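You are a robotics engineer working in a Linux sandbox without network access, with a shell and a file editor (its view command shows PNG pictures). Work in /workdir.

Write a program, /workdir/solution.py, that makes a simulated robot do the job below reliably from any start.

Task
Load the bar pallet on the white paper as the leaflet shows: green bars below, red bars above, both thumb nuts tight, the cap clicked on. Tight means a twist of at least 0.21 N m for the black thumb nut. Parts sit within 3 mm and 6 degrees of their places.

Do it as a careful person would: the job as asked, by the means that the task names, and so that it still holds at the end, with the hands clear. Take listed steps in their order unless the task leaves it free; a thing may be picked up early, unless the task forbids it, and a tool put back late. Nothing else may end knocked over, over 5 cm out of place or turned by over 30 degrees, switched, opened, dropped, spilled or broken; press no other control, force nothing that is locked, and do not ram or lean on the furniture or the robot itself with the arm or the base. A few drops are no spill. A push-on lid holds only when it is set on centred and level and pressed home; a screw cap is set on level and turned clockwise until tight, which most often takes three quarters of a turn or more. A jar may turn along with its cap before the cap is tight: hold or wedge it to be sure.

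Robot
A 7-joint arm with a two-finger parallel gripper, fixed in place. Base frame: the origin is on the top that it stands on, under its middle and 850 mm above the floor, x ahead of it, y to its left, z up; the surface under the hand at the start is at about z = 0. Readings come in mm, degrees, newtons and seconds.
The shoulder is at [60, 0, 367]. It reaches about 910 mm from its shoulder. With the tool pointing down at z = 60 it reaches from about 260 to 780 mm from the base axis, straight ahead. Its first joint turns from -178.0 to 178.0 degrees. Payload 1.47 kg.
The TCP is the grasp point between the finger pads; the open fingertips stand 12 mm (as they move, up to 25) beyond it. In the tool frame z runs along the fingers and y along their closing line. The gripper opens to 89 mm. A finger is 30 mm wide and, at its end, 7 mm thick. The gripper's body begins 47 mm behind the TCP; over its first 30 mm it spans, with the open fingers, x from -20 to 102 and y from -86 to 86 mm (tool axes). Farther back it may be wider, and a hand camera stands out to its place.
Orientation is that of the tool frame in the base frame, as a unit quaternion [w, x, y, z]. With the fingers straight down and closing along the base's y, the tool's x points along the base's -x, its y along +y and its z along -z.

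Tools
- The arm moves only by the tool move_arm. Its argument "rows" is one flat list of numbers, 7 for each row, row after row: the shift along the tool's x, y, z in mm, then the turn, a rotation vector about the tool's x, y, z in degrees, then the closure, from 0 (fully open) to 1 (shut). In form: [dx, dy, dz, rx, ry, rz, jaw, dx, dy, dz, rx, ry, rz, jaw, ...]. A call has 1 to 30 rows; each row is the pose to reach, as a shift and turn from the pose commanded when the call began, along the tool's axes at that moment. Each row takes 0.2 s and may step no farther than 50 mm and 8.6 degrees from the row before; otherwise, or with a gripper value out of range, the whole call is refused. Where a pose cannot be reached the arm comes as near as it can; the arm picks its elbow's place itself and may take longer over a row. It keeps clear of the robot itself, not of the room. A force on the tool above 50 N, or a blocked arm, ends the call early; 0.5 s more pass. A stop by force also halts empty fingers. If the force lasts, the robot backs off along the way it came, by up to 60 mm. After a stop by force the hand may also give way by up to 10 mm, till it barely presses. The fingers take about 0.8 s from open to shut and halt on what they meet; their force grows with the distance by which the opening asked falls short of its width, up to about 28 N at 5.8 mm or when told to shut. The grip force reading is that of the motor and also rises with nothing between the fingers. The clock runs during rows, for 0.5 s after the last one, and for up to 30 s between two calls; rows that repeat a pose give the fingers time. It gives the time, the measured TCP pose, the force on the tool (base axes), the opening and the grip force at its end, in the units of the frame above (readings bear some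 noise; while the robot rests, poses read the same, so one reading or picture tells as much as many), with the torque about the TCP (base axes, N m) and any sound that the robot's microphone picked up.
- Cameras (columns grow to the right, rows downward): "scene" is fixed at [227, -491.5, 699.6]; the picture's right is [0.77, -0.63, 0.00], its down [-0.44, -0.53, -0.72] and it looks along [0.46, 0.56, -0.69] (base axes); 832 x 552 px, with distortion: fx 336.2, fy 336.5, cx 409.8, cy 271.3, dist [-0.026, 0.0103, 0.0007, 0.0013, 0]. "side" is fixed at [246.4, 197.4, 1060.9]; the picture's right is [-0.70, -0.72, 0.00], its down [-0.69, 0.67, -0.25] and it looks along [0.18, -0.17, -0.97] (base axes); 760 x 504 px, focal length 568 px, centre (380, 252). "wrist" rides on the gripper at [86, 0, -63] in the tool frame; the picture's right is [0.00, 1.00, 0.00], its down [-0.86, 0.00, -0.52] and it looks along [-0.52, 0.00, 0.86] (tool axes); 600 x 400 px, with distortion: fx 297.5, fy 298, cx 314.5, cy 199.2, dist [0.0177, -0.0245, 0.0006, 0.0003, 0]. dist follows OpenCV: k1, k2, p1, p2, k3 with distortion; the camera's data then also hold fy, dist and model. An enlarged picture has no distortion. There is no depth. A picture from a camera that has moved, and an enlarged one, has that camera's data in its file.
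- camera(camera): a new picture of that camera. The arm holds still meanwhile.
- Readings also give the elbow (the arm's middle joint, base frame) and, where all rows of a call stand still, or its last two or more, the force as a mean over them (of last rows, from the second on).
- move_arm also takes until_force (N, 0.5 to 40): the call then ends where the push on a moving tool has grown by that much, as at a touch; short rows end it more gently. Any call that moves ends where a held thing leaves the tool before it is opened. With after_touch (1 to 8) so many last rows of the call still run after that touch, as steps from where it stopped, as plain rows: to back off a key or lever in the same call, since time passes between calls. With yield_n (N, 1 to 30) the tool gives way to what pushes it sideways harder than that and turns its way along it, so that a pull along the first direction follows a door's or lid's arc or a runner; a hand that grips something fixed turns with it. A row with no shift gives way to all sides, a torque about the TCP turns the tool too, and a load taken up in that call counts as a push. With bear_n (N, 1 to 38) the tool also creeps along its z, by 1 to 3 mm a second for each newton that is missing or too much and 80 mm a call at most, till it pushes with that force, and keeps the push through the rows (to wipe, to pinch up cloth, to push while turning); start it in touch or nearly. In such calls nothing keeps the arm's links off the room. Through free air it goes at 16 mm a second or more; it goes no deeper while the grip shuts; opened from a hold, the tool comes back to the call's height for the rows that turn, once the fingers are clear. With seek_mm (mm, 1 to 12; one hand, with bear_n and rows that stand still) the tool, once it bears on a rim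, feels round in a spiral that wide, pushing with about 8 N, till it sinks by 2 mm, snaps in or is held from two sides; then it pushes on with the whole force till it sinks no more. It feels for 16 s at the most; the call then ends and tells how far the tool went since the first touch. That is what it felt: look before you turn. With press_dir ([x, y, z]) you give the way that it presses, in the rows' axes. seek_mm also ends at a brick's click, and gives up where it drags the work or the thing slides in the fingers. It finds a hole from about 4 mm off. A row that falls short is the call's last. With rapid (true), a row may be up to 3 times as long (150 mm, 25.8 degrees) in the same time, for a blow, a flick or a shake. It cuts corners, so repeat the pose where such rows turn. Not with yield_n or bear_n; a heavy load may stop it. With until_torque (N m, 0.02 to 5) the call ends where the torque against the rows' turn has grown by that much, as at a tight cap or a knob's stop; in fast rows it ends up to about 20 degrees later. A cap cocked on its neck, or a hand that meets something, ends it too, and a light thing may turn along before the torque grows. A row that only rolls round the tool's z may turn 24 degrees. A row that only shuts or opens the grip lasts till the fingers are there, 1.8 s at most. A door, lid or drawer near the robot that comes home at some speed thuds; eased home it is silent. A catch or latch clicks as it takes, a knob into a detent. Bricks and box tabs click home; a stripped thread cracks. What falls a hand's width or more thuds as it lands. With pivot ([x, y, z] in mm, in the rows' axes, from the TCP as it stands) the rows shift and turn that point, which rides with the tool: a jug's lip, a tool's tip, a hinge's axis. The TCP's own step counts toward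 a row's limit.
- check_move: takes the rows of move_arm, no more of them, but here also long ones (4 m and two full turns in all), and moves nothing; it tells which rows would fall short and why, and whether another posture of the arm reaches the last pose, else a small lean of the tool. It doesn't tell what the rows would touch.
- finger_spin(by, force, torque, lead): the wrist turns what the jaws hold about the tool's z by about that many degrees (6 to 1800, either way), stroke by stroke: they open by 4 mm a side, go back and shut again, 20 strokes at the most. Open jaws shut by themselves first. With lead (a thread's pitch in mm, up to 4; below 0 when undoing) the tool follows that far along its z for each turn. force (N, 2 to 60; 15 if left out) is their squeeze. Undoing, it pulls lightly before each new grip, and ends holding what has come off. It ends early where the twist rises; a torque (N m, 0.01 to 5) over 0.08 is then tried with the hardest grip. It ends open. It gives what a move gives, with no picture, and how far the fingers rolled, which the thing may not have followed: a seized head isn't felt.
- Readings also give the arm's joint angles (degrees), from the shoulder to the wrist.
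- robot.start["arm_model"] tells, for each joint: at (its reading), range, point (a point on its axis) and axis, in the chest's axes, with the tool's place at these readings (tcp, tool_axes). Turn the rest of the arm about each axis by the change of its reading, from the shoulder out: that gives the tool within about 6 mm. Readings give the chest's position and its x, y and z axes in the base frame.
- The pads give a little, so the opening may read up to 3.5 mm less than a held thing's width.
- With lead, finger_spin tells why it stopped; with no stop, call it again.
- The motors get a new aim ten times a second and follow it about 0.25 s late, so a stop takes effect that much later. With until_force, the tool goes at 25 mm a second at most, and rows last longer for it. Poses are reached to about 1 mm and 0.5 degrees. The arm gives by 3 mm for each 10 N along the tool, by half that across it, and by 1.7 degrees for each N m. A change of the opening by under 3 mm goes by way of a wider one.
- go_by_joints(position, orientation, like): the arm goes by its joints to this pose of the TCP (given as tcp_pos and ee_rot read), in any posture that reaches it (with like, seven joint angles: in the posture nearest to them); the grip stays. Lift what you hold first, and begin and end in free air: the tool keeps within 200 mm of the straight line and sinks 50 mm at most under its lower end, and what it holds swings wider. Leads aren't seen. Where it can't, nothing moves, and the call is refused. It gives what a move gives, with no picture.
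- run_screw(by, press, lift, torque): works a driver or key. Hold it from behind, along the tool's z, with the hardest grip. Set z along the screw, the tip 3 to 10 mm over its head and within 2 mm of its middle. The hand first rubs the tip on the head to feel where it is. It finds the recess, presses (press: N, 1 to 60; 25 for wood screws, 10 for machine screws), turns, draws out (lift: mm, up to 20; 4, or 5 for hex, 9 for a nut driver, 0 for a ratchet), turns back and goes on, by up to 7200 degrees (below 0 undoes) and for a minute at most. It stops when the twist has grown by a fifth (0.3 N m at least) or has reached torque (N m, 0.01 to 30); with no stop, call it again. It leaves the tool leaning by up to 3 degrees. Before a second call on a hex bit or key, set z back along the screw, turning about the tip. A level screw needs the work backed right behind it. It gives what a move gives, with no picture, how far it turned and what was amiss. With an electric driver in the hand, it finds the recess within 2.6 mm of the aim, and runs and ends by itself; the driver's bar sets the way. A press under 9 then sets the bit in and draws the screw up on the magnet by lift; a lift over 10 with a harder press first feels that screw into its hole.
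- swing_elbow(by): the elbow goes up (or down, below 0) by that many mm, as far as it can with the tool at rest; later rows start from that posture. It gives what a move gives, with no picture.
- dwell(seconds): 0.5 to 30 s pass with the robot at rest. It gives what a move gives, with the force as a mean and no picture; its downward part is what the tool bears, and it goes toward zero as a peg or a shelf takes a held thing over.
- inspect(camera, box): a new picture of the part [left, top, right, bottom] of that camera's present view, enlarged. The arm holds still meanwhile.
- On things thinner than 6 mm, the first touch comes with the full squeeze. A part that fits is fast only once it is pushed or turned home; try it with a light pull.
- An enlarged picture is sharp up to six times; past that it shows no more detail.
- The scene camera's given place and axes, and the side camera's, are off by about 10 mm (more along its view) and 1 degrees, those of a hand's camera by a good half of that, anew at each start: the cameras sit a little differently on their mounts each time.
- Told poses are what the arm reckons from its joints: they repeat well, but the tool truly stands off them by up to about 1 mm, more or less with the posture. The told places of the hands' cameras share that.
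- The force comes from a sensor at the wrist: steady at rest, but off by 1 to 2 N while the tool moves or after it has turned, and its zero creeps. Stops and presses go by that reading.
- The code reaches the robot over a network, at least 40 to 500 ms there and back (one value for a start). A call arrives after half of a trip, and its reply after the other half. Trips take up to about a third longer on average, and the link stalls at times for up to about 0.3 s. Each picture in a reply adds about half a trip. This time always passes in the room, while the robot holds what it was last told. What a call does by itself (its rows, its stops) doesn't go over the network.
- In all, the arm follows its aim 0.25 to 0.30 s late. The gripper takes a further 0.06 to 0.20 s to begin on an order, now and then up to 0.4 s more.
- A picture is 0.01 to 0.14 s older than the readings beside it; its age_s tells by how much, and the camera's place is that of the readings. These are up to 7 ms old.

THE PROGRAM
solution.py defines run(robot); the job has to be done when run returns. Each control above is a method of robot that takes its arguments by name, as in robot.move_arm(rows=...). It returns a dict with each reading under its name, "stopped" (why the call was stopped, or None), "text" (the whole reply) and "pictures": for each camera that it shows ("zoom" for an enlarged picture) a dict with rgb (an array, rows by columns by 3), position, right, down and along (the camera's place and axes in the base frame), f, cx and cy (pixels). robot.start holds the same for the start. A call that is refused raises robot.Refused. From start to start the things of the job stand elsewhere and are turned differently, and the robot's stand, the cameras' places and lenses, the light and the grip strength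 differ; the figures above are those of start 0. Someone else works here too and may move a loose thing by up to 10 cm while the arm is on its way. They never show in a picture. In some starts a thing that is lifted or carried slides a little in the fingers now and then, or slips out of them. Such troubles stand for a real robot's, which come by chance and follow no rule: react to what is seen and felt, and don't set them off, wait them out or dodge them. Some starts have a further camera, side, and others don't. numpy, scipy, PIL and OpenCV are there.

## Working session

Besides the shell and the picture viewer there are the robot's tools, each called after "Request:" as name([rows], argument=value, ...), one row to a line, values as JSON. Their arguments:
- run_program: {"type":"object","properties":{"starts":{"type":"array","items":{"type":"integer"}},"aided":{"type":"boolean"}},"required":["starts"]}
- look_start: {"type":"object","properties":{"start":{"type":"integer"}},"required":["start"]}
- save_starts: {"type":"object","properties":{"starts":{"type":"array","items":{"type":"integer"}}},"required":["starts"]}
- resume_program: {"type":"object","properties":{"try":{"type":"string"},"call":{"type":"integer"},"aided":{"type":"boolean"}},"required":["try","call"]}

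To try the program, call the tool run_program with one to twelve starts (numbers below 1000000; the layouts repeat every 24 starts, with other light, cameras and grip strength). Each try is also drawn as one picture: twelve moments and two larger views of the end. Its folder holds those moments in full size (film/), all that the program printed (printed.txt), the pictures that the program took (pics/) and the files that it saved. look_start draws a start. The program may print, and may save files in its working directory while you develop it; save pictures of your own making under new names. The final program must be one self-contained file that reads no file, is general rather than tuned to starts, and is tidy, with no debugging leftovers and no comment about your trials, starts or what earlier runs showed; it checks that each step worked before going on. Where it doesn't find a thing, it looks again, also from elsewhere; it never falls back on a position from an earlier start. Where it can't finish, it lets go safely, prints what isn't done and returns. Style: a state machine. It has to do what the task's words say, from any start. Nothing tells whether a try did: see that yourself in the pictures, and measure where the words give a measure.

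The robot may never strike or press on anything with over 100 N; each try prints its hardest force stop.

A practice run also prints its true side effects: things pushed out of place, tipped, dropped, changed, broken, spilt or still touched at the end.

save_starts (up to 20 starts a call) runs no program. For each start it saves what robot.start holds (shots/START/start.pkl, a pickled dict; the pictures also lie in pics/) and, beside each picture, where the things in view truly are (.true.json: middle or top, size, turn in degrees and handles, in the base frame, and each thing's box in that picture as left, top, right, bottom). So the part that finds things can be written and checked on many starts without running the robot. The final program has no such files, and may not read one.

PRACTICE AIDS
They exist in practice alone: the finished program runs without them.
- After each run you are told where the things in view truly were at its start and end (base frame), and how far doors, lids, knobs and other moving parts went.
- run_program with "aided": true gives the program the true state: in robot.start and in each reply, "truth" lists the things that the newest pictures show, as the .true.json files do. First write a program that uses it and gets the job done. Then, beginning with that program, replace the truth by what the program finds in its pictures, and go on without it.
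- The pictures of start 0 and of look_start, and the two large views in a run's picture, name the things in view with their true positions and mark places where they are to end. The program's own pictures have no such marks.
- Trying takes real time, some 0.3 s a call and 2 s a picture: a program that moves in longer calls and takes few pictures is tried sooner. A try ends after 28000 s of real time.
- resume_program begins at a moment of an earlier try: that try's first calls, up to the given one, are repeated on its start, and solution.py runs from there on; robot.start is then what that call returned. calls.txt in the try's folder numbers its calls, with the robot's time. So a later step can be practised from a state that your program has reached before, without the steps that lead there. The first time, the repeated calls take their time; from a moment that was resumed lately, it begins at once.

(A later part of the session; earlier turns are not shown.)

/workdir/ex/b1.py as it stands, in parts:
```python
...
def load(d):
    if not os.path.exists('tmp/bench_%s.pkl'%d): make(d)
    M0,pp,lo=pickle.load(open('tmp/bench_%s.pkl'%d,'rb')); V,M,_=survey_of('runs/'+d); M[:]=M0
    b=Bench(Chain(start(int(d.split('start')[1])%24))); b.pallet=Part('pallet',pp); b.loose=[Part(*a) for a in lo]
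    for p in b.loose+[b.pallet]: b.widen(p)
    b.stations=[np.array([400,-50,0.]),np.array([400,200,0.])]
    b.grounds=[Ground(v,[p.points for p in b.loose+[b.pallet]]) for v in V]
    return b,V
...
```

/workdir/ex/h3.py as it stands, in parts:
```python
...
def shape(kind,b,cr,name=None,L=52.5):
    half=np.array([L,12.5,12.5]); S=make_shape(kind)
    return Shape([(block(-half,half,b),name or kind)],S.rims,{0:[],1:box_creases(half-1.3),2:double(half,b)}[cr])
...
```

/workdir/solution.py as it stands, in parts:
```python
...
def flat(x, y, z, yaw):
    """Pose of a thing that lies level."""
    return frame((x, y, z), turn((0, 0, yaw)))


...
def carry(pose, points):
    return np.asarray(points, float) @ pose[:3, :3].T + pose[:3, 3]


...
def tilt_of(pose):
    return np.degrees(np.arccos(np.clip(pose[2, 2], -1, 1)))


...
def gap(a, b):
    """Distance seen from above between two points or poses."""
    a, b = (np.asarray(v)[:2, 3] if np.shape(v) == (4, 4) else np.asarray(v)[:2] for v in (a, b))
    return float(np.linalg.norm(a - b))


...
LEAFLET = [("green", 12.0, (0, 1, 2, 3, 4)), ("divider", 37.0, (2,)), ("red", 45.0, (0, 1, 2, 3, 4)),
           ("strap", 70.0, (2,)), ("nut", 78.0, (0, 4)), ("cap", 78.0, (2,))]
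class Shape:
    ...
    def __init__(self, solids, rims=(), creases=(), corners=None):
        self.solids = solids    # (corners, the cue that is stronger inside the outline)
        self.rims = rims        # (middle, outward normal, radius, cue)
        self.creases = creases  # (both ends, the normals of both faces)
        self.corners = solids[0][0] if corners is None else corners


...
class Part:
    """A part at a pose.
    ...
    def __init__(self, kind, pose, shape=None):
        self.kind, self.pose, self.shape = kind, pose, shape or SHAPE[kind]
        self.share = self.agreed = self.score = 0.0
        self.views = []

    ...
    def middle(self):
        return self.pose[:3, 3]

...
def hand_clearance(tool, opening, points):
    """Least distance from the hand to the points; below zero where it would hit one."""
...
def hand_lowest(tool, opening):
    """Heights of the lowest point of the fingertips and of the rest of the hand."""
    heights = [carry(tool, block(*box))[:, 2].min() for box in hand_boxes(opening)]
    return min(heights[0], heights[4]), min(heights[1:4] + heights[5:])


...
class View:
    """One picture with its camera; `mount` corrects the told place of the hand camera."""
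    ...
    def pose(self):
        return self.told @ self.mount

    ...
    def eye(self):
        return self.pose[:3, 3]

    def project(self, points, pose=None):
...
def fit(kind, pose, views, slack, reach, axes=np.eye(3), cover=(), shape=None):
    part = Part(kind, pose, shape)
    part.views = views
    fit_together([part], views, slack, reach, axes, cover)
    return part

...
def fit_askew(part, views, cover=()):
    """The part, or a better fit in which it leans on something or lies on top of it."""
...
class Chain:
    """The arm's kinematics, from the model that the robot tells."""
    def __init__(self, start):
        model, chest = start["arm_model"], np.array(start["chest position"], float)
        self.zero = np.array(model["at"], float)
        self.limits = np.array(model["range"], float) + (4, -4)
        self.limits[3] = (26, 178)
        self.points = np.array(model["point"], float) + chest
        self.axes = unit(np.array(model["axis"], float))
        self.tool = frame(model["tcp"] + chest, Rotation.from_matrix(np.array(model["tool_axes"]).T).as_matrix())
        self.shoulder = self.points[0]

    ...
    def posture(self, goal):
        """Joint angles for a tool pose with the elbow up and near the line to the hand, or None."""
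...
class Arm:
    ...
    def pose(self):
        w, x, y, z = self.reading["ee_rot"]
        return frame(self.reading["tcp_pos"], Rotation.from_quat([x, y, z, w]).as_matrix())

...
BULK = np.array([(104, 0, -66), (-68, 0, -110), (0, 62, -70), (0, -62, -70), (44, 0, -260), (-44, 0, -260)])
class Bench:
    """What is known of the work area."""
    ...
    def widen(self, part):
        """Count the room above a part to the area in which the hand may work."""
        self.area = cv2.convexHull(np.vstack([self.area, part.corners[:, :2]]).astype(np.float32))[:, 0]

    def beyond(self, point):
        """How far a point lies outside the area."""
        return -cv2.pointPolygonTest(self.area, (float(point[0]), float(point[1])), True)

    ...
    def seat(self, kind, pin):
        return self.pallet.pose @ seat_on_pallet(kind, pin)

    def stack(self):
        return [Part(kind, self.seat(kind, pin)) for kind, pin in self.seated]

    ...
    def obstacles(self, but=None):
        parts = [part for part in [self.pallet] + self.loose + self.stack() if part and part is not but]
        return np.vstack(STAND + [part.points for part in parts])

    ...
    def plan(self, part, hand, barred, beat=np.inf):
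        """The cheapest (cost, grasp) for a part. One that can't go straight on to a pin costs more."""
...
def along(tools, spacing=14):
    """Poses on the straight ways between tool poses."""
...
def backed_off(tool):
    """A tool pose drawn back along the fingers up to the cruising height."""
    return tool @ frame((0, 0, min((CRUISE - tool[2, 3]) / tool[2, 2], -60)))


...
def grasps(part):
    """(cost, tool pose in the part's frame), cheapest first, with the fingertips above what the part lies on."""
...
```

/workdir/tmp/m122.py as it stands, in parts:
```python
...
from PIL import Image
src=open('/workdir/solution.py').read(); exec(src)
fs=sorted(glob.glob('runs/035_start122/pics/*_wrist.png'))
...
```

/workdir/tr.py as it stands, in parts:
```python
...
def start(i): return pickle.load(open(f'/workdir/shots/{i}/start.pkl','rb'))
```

```bash
cd /workdir; grep -n "^def ways_to_grip" -B1 -A26 solution.py; grep -n "class Chain" -A14 solution.py; cat > tmp/m129.py <<'E'
import json,glob,pickle,numpy as np,cv2
from PIL import Image
exec(open('/workdir/solution.py').read())
def V(n):
    f=glob.glob('runs/038_start129/pics/%d_*.png'%n)[0]
    p=json.load(open(f.replace('.png','.json'))); p['rgb']=np.array(Image.open(f).convert('RGB')); return View(p)
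st=pickle.load(open('shots/9/start.pkl','rb'))
chain=Chain(st['arm_model']) if 'model' in Chain.__init__.__code__.co_varnames else Chain(st)
b=Bench(chain); b.pallet=Part('pallet',flat(448,-225,0,175-180))
for spin in (0,180):
    b.pallet=Part('pallet',flat(448,-225,0,175-spin))
    if gap(b.seat('nut',0)[:2,3]*1,np.array([368,-204]))<8 if False else np.linalg.norm(b.seat('nut',0)[:2,3]-(368,-204))<8: break
b.seated=[(k,q) for k,_,ps in LEAFLET[:-1] for q in ps]
b.stations=[np.array([160,-350,0.]),np.array([448,-225,0.])]
for x,y in ((-56,-209),(-30,-469),(197,-490),(615,-513),(725,-538),(255,-538)): b.widen(Part('green',flat(x,y,13,0)))
b.widen(b.pallet)
print('pallet',b.seat('nut',0)[:3,3],'beyond cap',b.beyond((572,-138,0)))
for a,c in ((657,661),)+tuple((n,n+4) for n in (715,)):
    views=[V(a),V(c)]
    part=fit('cap',flat(572,-138,11,0),views[:1],(5,5,2.5,.7,.7,.1),4); print('level',part.share)
    part=fit_askew(fit('cap',part.pose,views,(5,5,3,.7,.7,2),4),views,())
    print(a,part.middle.round(1),tilt_of(part.pose),part.share,part.pose[:3,2].round(2))
    b.loose=[part]
    gs=grasps(part); print(len(gs),'grasps')
    pts=b.obstacles(part)
    for cost,g in gs[:40]:
        tool=part.pose@g; hover=backed_off(tool)
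        out=max(b.beyond(p) for t in (tool,hover) for p in carry(t,BULK))
        print(round(cost,2),tool[:3,2].round(2),'out',round(out),'room',round(min(hand_clearance(q,33,pts) for q in along([tool,hover])),1),'low',round(hand_lowest(tool,20)[1]),'ik',chain.posture(tool) is not None,chain.posture(hover) is not None)
    print(b.plan(part,np.eye(4),[])[0])
E
timeout 200 python3 tmp/m129.py
```

```text
1447-@functools.lru_cache(maxsize=None)
1448:def ways_to_grip(kind):
1449-    """Tool poses in the part's frame, and what each costs wherever the part lies."""
1450-    width, opening, _, tip = GRIP[kind]
1451-    if kind in BARS:
1452-        options = itertools.product((0, 180), (0, 8, -8, 16, -16, 24, -24, 34, -34), (0, 10, -10, 18, -18),
1453-                                    (14, 24, 4, 34, -6, -22, -36))
1454-    elif kind in PLATES:
1455-        options = itertools.product((0, 180), (0, 7, -7, 14, -14, 21, -21, 28, -28), (0, 10, -10), range(-40, 41, 10))
1456-    else:
1457-        options = itertools.product(range(0, 360, 15), range(-180, 180, 10), (0,), (0,))
1458-    poses, costs = [], []
1459-    for spin, pitch, roll, offset in options:
1460-        rotation = hand_down((0, 0, 0), spin)[:3, :3] @ turn((0, pitch, 0)) @ turn((roll, 0, 0))
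1461-        sag = 15 * abs(rotation[2, 0]) + (opening / 2 + 7) * abs(rotation[2, 1]) * (kind in BARS)
1462-        height = tip if kind in ROUND else max(tip, sag - (8 if kind in BARS else 5))
1463-        poses.append(frame((offset, 0, height), rotation) @ frame((0, 0, -tip_reach(width))))
1464-        costs.append(abs(pitch) / (6 if kind in ROUND else 16) + abs(roll) / 3
1465-                     + abs(offset - (BAR_HOLE if kind in BARS else 0)) / 14)
1466-    return np.array(poses), np.array(costs)
1467-
1468-
1469-def grasps(part):
1470-    """(cost, tool pose in the part's frame), cheapest first, with the fingertips above what the part lies on."""
1471-    width, opening = GRIP[part.kind][:2]
1472-    poses, costs = ways_to_grip(part.kind)
1473-    level = np.degrees(np.arctan2(part.pose[2, 1], part.pose[2, 0])) if part.kind in ROUND else 0
1474-    tools = part.pose @ flat(0, 0, 0, level) @ poses
829:class Chain:
830-    """The arm's kinematics, from the model that the robot tells."""
831-
832-    def __init__(self, start):
833-        model, chest = start["arm_model"], np.array(start["chest position"], float)
834-        self.zero = np.array(model["at"], float)
835-        self.limits = np.array(model["range"], float) + (4, -4)
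836-        self.limits[3] = (26, 178)
837-        self.points = np.array(model["point"], float) + chest
838-        self.axes = unit(np.array(model["axis"], float))
839-        self.tool = frame(model["tcp"] + chest, Rotation.from_matrix(np.array(model["tool_axes"]).T).as_matrix())
840-        self.shoulder = self.points[0]
841-
842-    def forward(self, joints):
843-        """Tool pose, and a point on each joint's axis with that axis."""
Traceback (most recent call last):
  File "/workdir/tmp/m129.py", line 8, in <module>
    chain=Chain(st['arm_model']) if 'model' in Chain.__init__.__code__.co_varnames else Chain(st)
          ~~~~~^^^^^^^^^^^^^^^^^
  File "<string>", line 833, in __init__
KeyError: 'arm_model'
```

```bash
cd /workdir; sed -i 's/^chain=.*/chain=Chain(st)/' tmp/m129.py; timeout 200 python3 tmp/m129.py
```

```text
pallet [ 367.53221515 -203.90650332   86.        ] beyond cap 32.610001868789844
level 0.13829787234042554
657 [ 563.5 -131.5   18.3] 87.8783399211475 0.9716981132075472 [ 0.95 -0.32  0.04]
50 grasps
8.51 [-0.7   0.24 -0.67] out 263 room 11.1 low 22 ik False False
8.51 [-0.7   0.24 -0.67] out 263 room 11.1 low -9 ik False False
9.61 [-0.58  0.2  -0.79] out 216 room 12.2 low 25 ik True False
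9.61 [-0.58  0.2  -0.79] out 216 room 12.2 low 11 ik True False
10.73 [-0.44  0.15 -0.88] out 172 room 7.8 low 27 ik True True
10.73 [-0.44  0.15 -0.88] out 172 room 7.8 low 27 ik True True
11.85 [-0.29  0.1  -0.95] out 130 room 3.2 low 29 ik True True
11.85 [-0.29  0.1  -0.95] out 130 room 3.2 low 29 ik True True
13.37 [-0.13  0.04 -0.99] out 100 room 1.7 low 32 ik True True
13.37 [-0.13  0.04 -0.99] out 106 room 1.7 low 32 ik True True
14.28 [-0.52 -0.06 -0.85] out 239 room 15.4 low 26 ik True False
14.28 [-0.37  0.36 -0.85] out 114 room -0.1 low 26 ik True True
14.28 [-0.37  0.36 -0.85] out 100 room -0.1 low 26 ik True True
14.28 [-0.52 -0.06 -0.85] out 239 room 15.4 low 26 ik True False
15.0 [ 0.04 -0.01 -1.  ] out 98 room 1.7 low 34 ik True True
15.0 [ 0.04 -0.01 -1.  ] out 98 room 1.7 low 34 ik True True
15.5 [-0.21  0.33 -0.92] out 73 room -5.6 low 28 ik True True
15.5 [-0.21  0.33 -0.92] out 88 room -5.6 low 28 ik True True
15.5 [-0.37 -0.13 -0.92] out 199 room 15.4 low 28 ik True True
15.5 [-0.37 -0.13 -0.92] out 199 room 15.4 low 28 ik True True
16.75 [ 0.2  -0.07 -0.98] out 98 room 1.7 low 31 ik True True
16.75 [ 0.2  -0.07 -0.98] out 98 room 1.7 low 31 ik True True
16.82 [-0.05  0.29 -0.96] out 72 room -9.3 low 29 ik True True
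16.82 [-0.21 -0.2  -0.96] out 161 room 15.4 low 29 ik True True
16.82 [-0.05  0.29 -0.96] out 75 room -9.3 low 29 ik True True
16.82 [-0.21 -0.2  -0.96] out 161 room 15.4 low 29 ik True True
18.34 [-0.05 -0.26 -0.97] out 153 room 14.1 low 29 ik True True
18.34 [ 0.12  0.23 -0.97] out 72 room -6.2 low 29 ik True True
18.34 [ 0.12  0.23 -0.97] out 75 room -6.2 low 29 ik True True
18.34 [-0.05 -0.26 -0.97] out 153 room 14.1 low 29 ik True True
18.7 [ 0.36 -0.12 -0.93] out 98 room 1.7 low 28 ik True True
18.7 [ 0.36 -0.12 -0.93] out 98 room 1.7 low 28 ik True True
20.29 [ 0.28  0.17 -0.94] out 72 room -9.4 low 28 ik True True
20.29 [ 0.28  0.17 -0.94] out 72 room -9.4 low 28 ik True True
20.29 [ 0.12 -0.31 -0.94] out 153 room 16.1 low 28 ik True True
20.29 [ 0.12 -0.31 -0.94] out 153 room 16.1 low 28 ik True True
20.97 [ 0.5  -0.17 -0.85] out 99 room 2.9 low 22 ik True True
20.97 [ 0.5  -0.17 -0.85] out 99 room 2.9 low 26 ik True True
22.35 [ 0.43  0.11 -0.89] out 72 room -9.6 low 27 ik True True
22.35 [ 0.43  0.11 -0.89] out 72 room -9.6 low 27 ik True True
28.473472612421
level 0.15555555555555556
715 [ 562.5 -132.9   19.6] 91.42393898676234 1.0 [-0.95  0.33 -0.02]
42 grasps
8.76 [ 0.74 -0.25 -0.62] out 98 room 4.1 low 23 ik True False
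8.76 [ 0.74 -0.25 -0.62] out 98 room 4.1 low -14 ik True False
9.85 [ 0.63 -0.22 -0.75] out 98 room 3.4 low 25 ik True True
9.85 [ 0.63 -0.22 -0.75] out 98 room 3.4 low 5 ik True True
10.98 [ 0.49 -0.17 -0.85] out 97 room 2.5 low 28 ik True True
10.98 [ 0.49 -0.17 -0.85] out 97 room 2.5 low 25 ik True True
12.06 [ 0.35 -0.12 -0.93] out 97 room 1.3 low 29 ik True True
12.06 [ 0.35 -0.12 -0.93] out 97 room 1.3 low 29 ik True True
13.41 [ 0.19 -0.06 -0.98] out 97 room 0.1 low 32 ik True True
13.41 [ 0.19 -0.06 -0.98] out 97 room 0.1 low 32 ik True True
15.0 [ 0.02 -0.01 -1.  ] out 96 room 0.1 low 35 ik True True
15.0 [ 0.02 -0.01 -1.  ] out 96 room 0.1 low 35 ik True True
15.74 [ 0.42  0.11 -0.9 ] out 71 room -9.0 low 29 ik True True
15.74 [ 0.27 -0.35 -0.9 ] out 151 room 17.9 low 29 ik True True
15.74 [ 0.27 -0.35 -0.9 ] out 151 room 17.9 low 29 ik True True
15.74 [ 0.42  0.11 -0.9 ] out 71 room -9.0 low 29 ik True True
16.71 [-0.14  0.05 -0.99] out 98 room 0.1 low 33 ik True True
16.71 [-0.14  0.05 -0.99] out 102 room 0.1 low 33 ik True True
17.02 [ 0.1  -0.31 -0.95] out 151 room 16.8 low 30 ik True True
17.02 [ 0.1  -0.31 -0.95] out 151 room 16.8 low 30 ik True True
17.02 [ 0.27  0.18 -0.95] out 70 room -9.0 low 30 ik True True
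17.02 [ 0.27  0.18 -0.95] out 70 room -9.0 low 30 ik True True
18.41 [ 0.11  0.24 -0.97] out 70 room -8.9 low 30 ik True True
18.41 [-0.06 -0.25 -0.97] out 151 room 13.5 low 30 ik True True
18.41 [-0.06 -0.25 -0.97] out 151 room 13.5 low 30 ik True True
18.41 [ 0.11  0.24 -0.97] out 70 room -8.9 low 30 ik True True
18.53 [-0.3   0.1  -0.95] out 127 room 0.1 low 30 ik True True
18.53 [-0.3   0.1  -0.95] out 127 room 0.1 low 30 ik True True
20.26 [-0.06  0.29 -0.96] out 70 room -8.2 low 30 ik True True
20.26 [-0.22 -0.19 -0.96] out 158 room 16.1 low 30 ik True True
20.26 [-0.22 -0.19 -0.96] out 158 room 16.1 low 30 ik True True
20.26 [-0.06  0.29 -0.96] out 70 room -8.2 low 30 ik True True
20.83 [-0.45  0.16 -0.88] out 168 room 0.7 low 28 ik True True
20.83 [-0.45  0.16 -0.88] out 168 room 0.7 low 28 ik True True
22.28 [-0.38 -0.13 -0.92] out 196 room 16.1 low 29 ik True True
22.28 [-0.22  0.33 -0.92] out 83 room -9.6 low 29 ik True True
22.28 [-0.38 -0.13 -0.92] out 196 room 16.1 low 29 ik True True
22.28 [-0.22  0.33 -0.92] out 71 room -9.6 low 29 ik True True
23.03 [-0.59  0.2  -0.78] out 212 room 7.9 low 26 ik True False
23.03 [-0.59  0.2  -0.78] out 212 room 7.9 low 11 ik True False
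27.956213996018427
```

```bash
cd /workdir; grep -n "finger_spin" runs/038_start131/calls.txt | awk '{printf "%s %s; ",$1,$2} END{print ""}'; grep -n "def on_tighten" -A48 solution.py; python3 - <<'E'
import glob
from PIL import Image, ImageDraw
ims=[]
for s in range(123,135):
    f=sorted(glob.glob(f'runs/038_start{s}/pics/*_wrist.png'))[-1]
    p=Image.open(f).convert('RGB').resize((450,300)); ImageDraw.Draw(p).text((4,4),str(s),fill=(255,255,0)); ims.append(p)
im=Image.new('RGB',(1800,900))
for k,p in enumerate(ims): im.paste(p,((k%4)*450,(k//4)*300))
im.save('tmp/ends38.png')
ims=[]
for s in range(123,135):
    p=Image.open(f'runs/038_start{s}/film.png').convert('RGB').crop((960,400,1280,600)).resize((480,300)); ImageDraw.Draw(p).text((4,24),str(s),fill=(255,255,0)); ims.append(p)
im=Image.new('RGB',(1920,900))
for k,p in enumerate(ims): im.paste(p,((k%4)*480,(k//4)*300))
im.save('tmp/ends38s.png')
E
```

```text
385:385 731.0; 395:395 815.3; 396:396 820.5; 397:397 833.1; 438:438 952.1; 448:448 1034.5; 449:449 1039.8; 450:450 1045.3; 451:451 1057.9; 
2081:    def on_tighten(self):
2082-        """Turn the nut down, gripping it anew each time at the height at which it is seen."""
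2083-        arm, bench = self.arm, self.bench
2084-        self.held, height, snug, tight = None, 8.0, False, False
2085-        for _ in range(9):
2086-            before, seat = bench.pallet.pose, bench.seat("nut", self.pin)[:3, 3]
2087-            arm.grip(GRIP["nut"][1])
2088-            if gap(arm.aim, seat) < 10:
2089-                arm.unwind(WOUND)
2090-            arm.shift(25 * UP)
2091-            grip = hand_down((0, 0, tip_reach(GRIP["nut"][0]) - 4), self.chain.bearing(seat) - WOUND)
2092-            if not self.go(shifted(grip, seat + (height + 28) * UP)):
2093-                continue
2094-            view = arm.look()
2095-            self.see_pallet([view], [Part("nut", frame(seat + height * UP))])
2096-            nut = self.see_on_pin(view, height)
2097-            if nut is None:
2098-                return self.lost()
2099-            height = nut.middle[2] - seat[2]
2100-            turned_along = snug and yaw_of(inverse(before) @ bench.pallet.pose) < -4
2101-            if height < 2 and (tight or turned_along):
2102-                return State.CHECK
2103-            grip = shifted(grip, bench.seat("nut", self.pin)[:3, 3] + height * UP)
2104-            arm.move(grip, step=5, until_force=7)
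2105-            if not alike(arm.pose, grip, 5, 3):
2106-                continue
2107-            snug = arm.spin(np.clip(360 * height / THREAD_PITCH + 400, 400, 1500), SNUG_TORQUE, THREAD_PITCH)
2108-            height = max(height - arm.reading.get("fingers rolled", 0) / 360 * THREAD_PITCH, 0)
2109-            tight = snug and self.last_strokes()
2110-        return State.FINISH
2111-
2112-    def last_strokes(self):
2113-        """Pull the nut tight in short strokes; returns whether the twist was reached.
2114-
2115-        It takes about as much twist, well over what is asked for, to turn the loaded pallet along. So the strokes end
2116-        as soon as the twist has risen, for a look at the pallet.
2117-        """
2118-        for torque in NUT_TORQUES:
2119-            if self.arm.spin(8, torque):
2120-                return True
2121-            if self.arm.reading.get("strokes", 1) > 1:
2122-                break
2123-        return False
2124-
2125-    def on_press(self):
2126-        """Let go of the cap, which would slide in the grip, and push it home with the shut fingertips."""
2127-        arm, seat = self.arm, self.bench.seat("cap", self.pin)[:3, 3]
2128-        top = hand_down(seat + (HALF["cap"][2] + tip_reach(0)) * UP, yaw_of(arm.aim))
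2129-        if self.held is not None:
```

View /workdir/runs/038_start131/film.png

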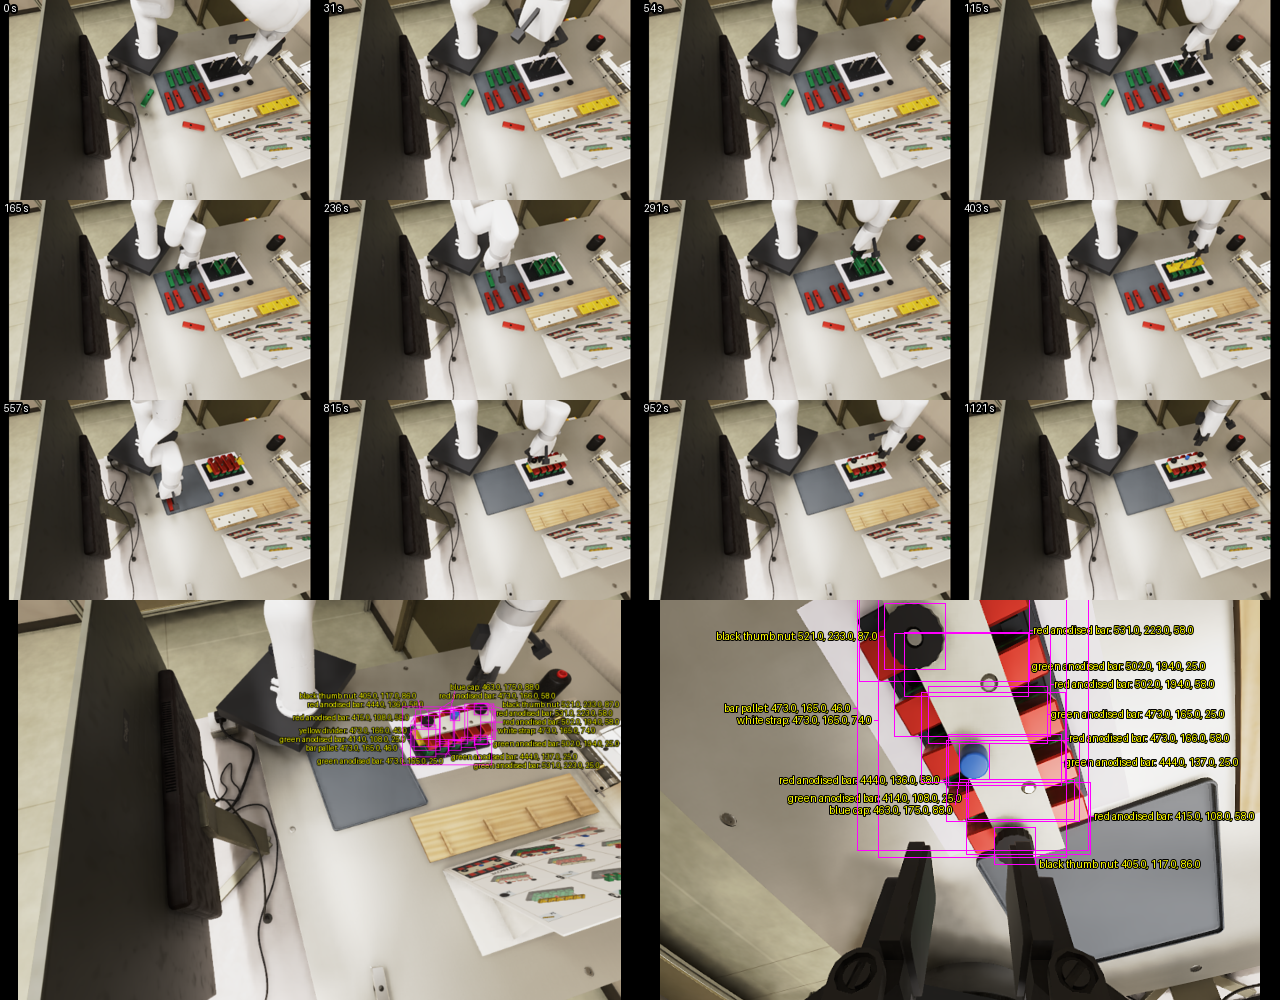

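View /workdir/tmp/ends38.png

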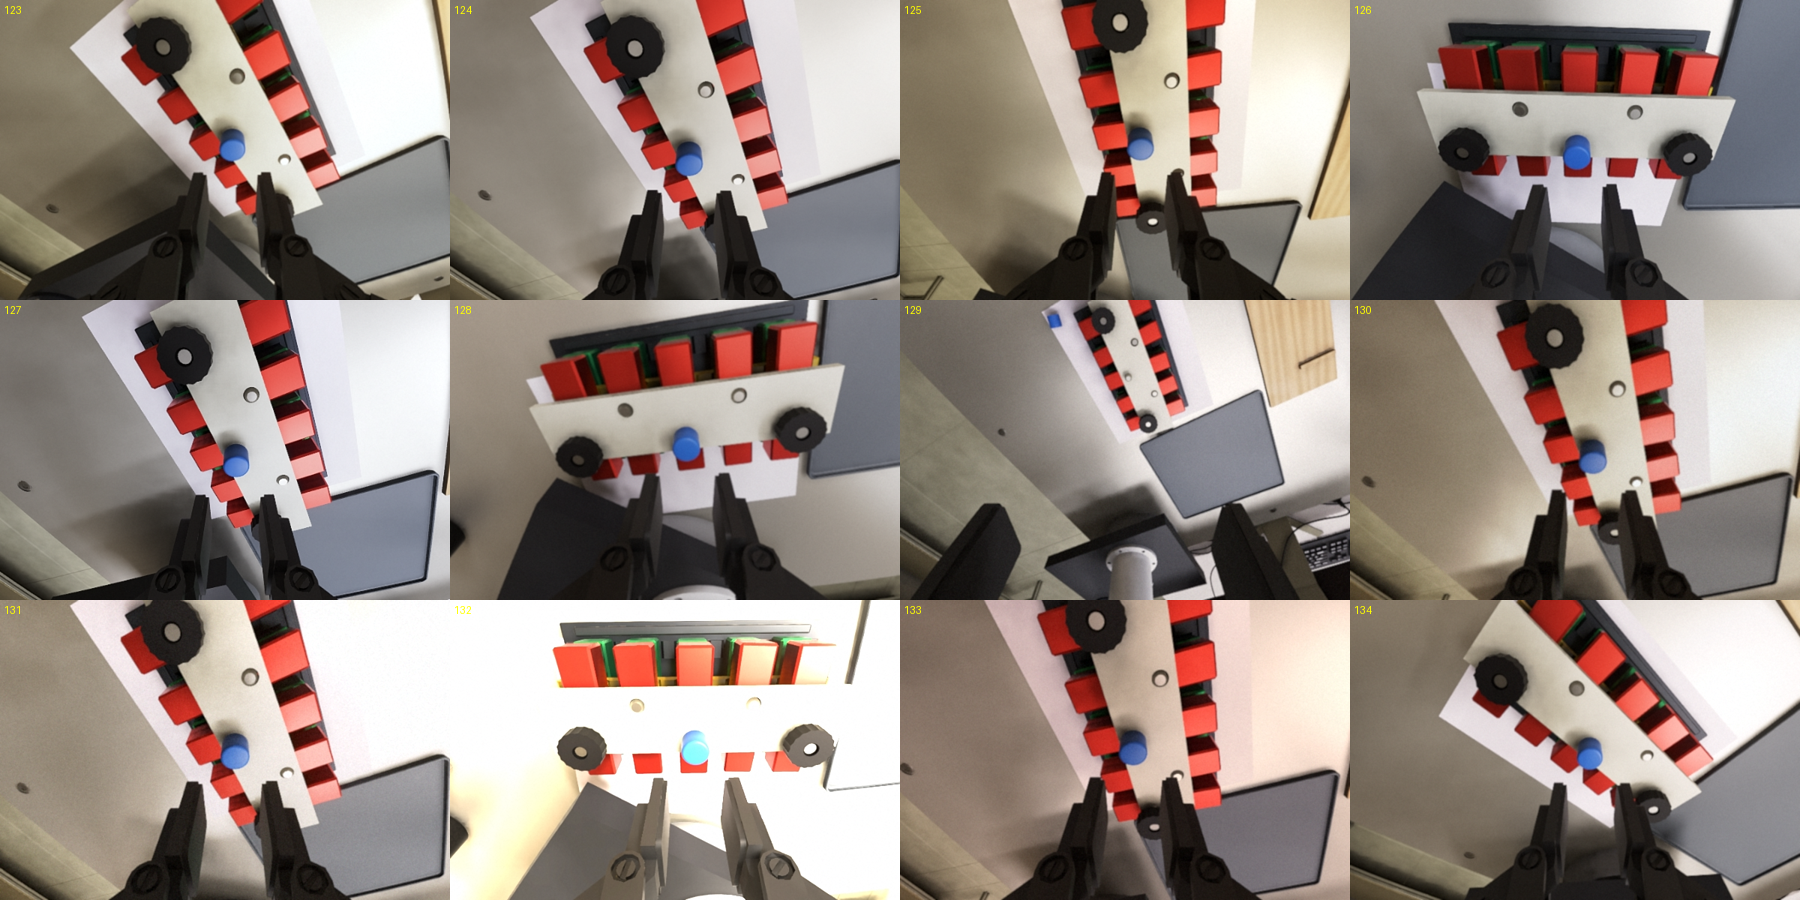

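View /workdir/tmp/ends38s.png

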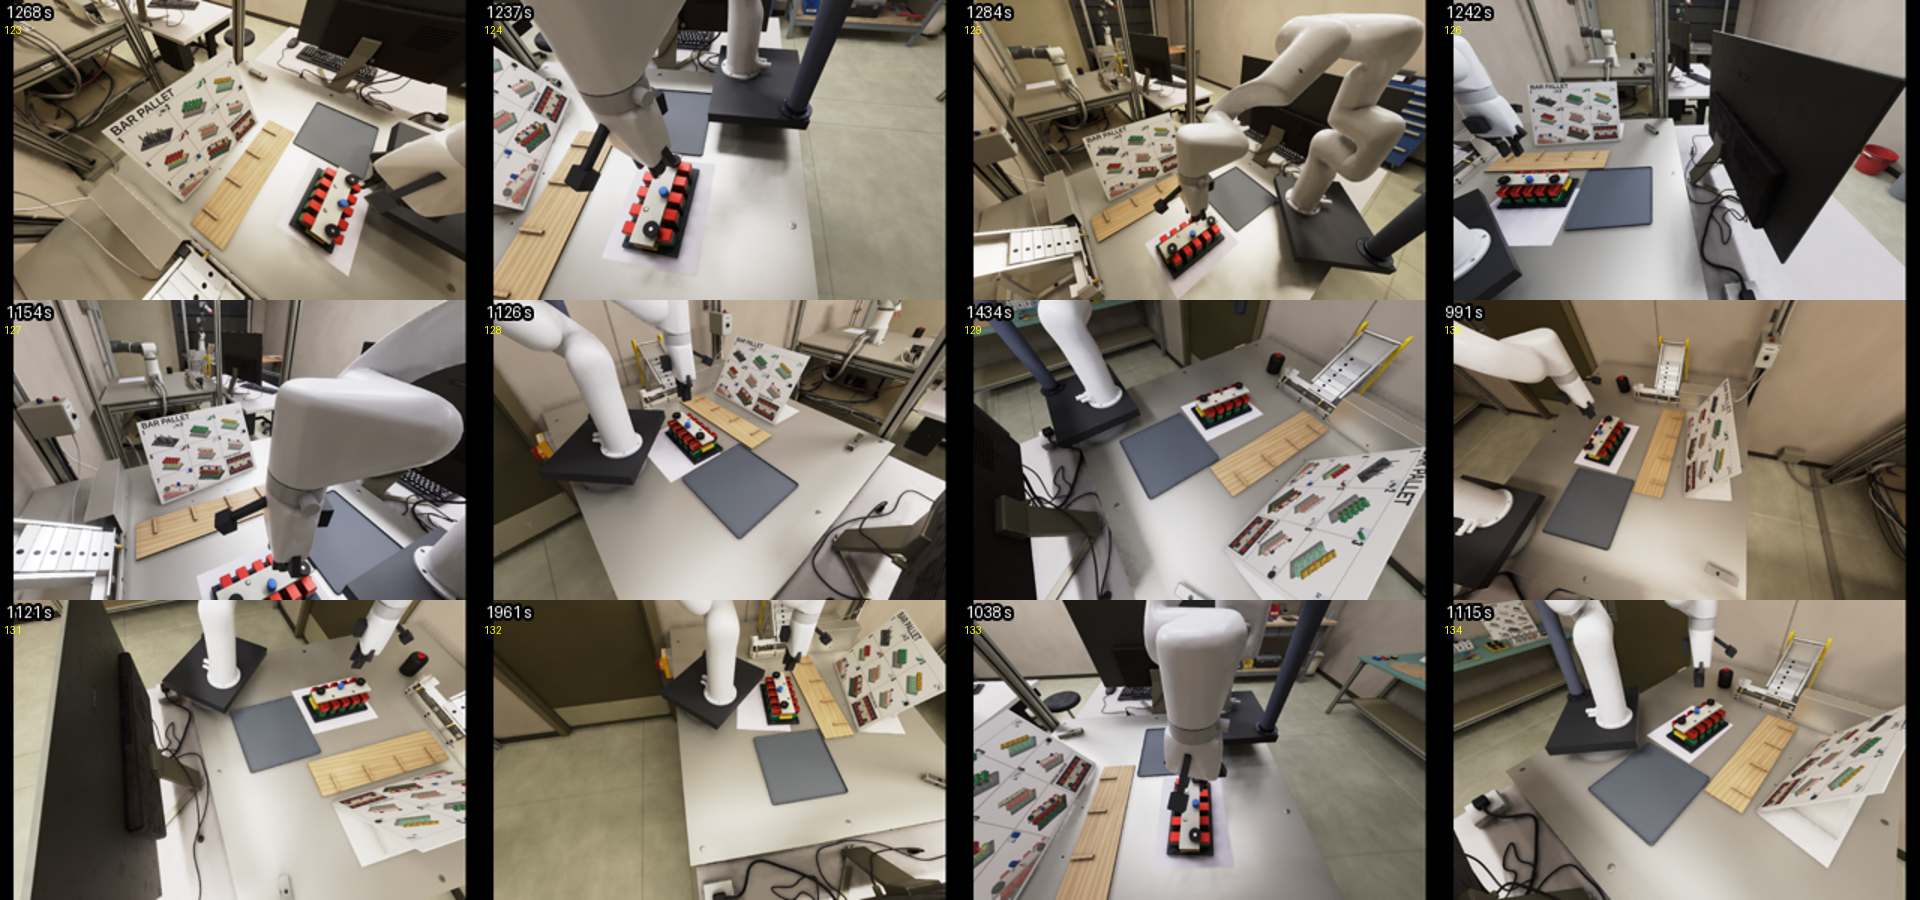

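```bash
cd /workdir; md5sum solution.py runs/038_start123/solution.py; grep -n "truth\|open(\|pickle\|debug\|\.save(" solution.py; grep -n "print(" solution.py; grep -n "^import\|^from" solution.py
```

```text
32dcf55d6a851a99468d38efa665b277  solution.py
32dcf55d6a851a99468d38efa665b277  runs/038_start123/solution.py
1550:                print("The robot refused a call:", refusal)
1558:            print("Not done. Still to put on:", ", ".join(f"{count} x {kind}" for kind, count in missing.items()))
1560:            print("Done: the pallet is loaded, both nuts are tight and the cap has clicked on.")
9:import collections
10:import enum
11:import functools
12:import itertools
13:import re
15:import cv2
16:import numpy as np
17:from scipy.spatial.transform import Rotation
```

```bash
cd /workdir; cat > tmp/over.py <<'E'
import json,glob,numpy as np,cv2
from PIL import Image
exec(open('/workdir/solution.py').read())
rows=[]
for s,(x0,y0,yaw) in {126:(264,167,-47),128:(255,152,-48),132:(246,177,-52)}.items():
    f=sorted(glob.glob(f'runs/038_start{s}/pics/*_wrist.png'))[-1]
    p=json.load(open(f.replace('.png','.json'))); p['rgb']=np.array(Image.open(f).convert('RGB'))
    v=View(p); pose=flat(x0,y0,0,yaw)
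    x,y=np.meshgrid(np.arange(-200,200,.7),np.arange(110,-220,-.7))
    px=v.project(carry(pose,np.stack([x,y,0*x],-1)))
    im=cv2.remap(p['rgb'],px.astype(np.float32),None,cv2.INTER_LINEAR).copy()
    for t in range(-200,101,20):
        r=int((110-t)/.7); cv2.line(im,(0,r),(25,r),(255,0,255),1); cv2.putText(im,str(t),(28,r+4),0,.35,(255,0,255),1)
    cv2.rectangle(im,(int(87/.7),int(45/.7)),(int(313/.7),int(175/.7)),(0,255,255),1)
    first=Image.open(f'runs/038_start{s}/film.png').convert('RGB').crop((0,0,320,200)).resize((im.shape[1],357))
    rows.append(np.vstack([im,np.array(first)]))
Image.fromarray(np.hstack(rows)).save('tmp/over.png')
E
python3 tmp/over.py
```

```text
(no output)
```

View /workdir/tmp/over.png

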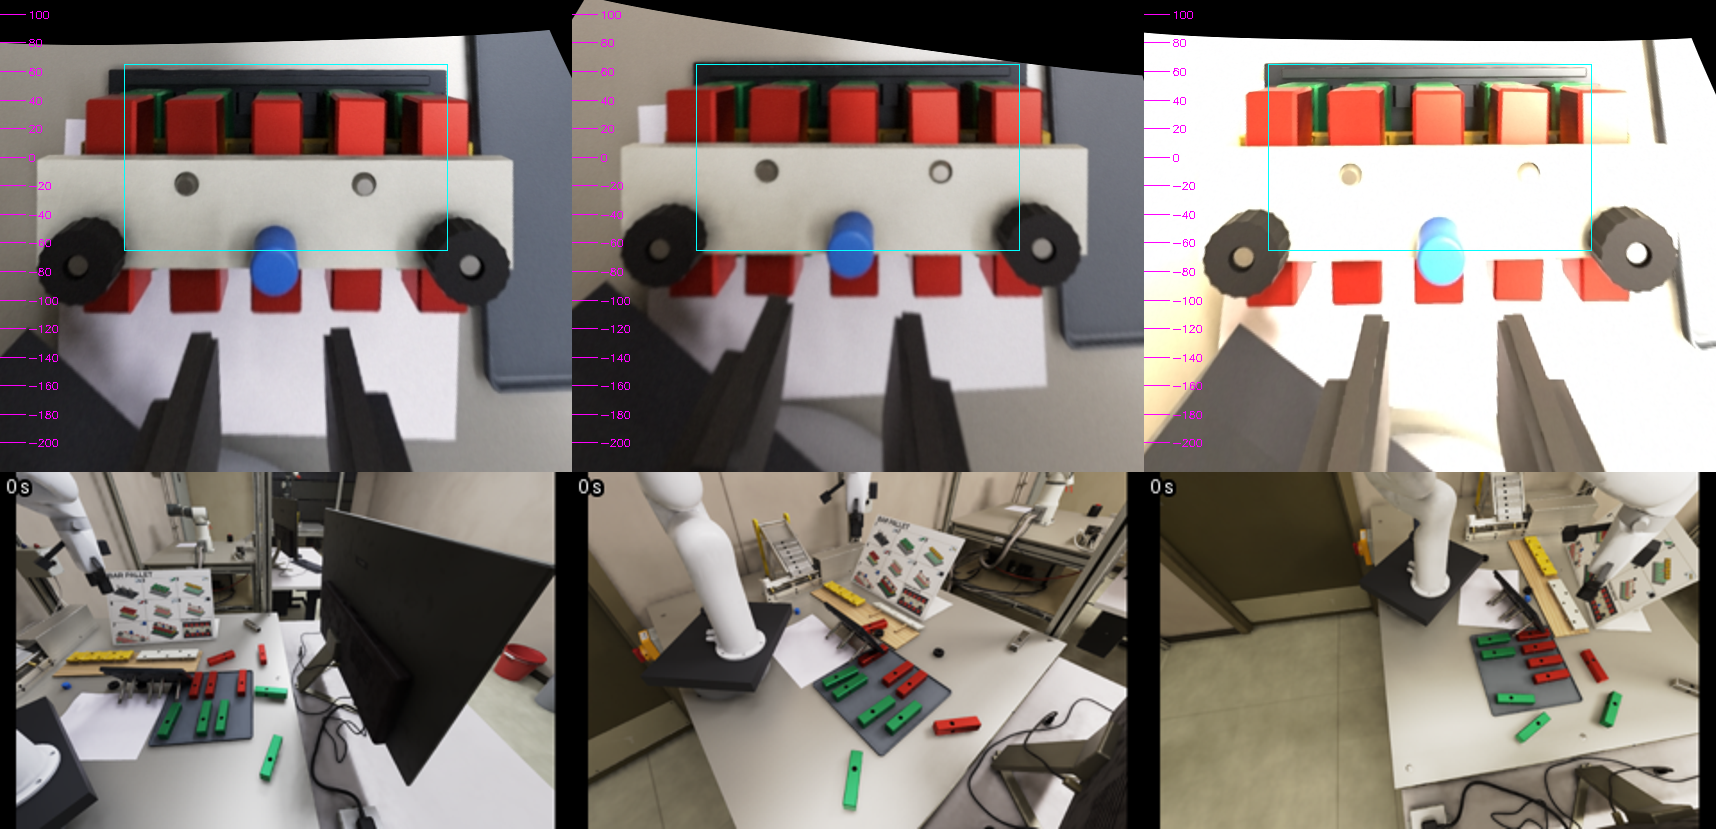

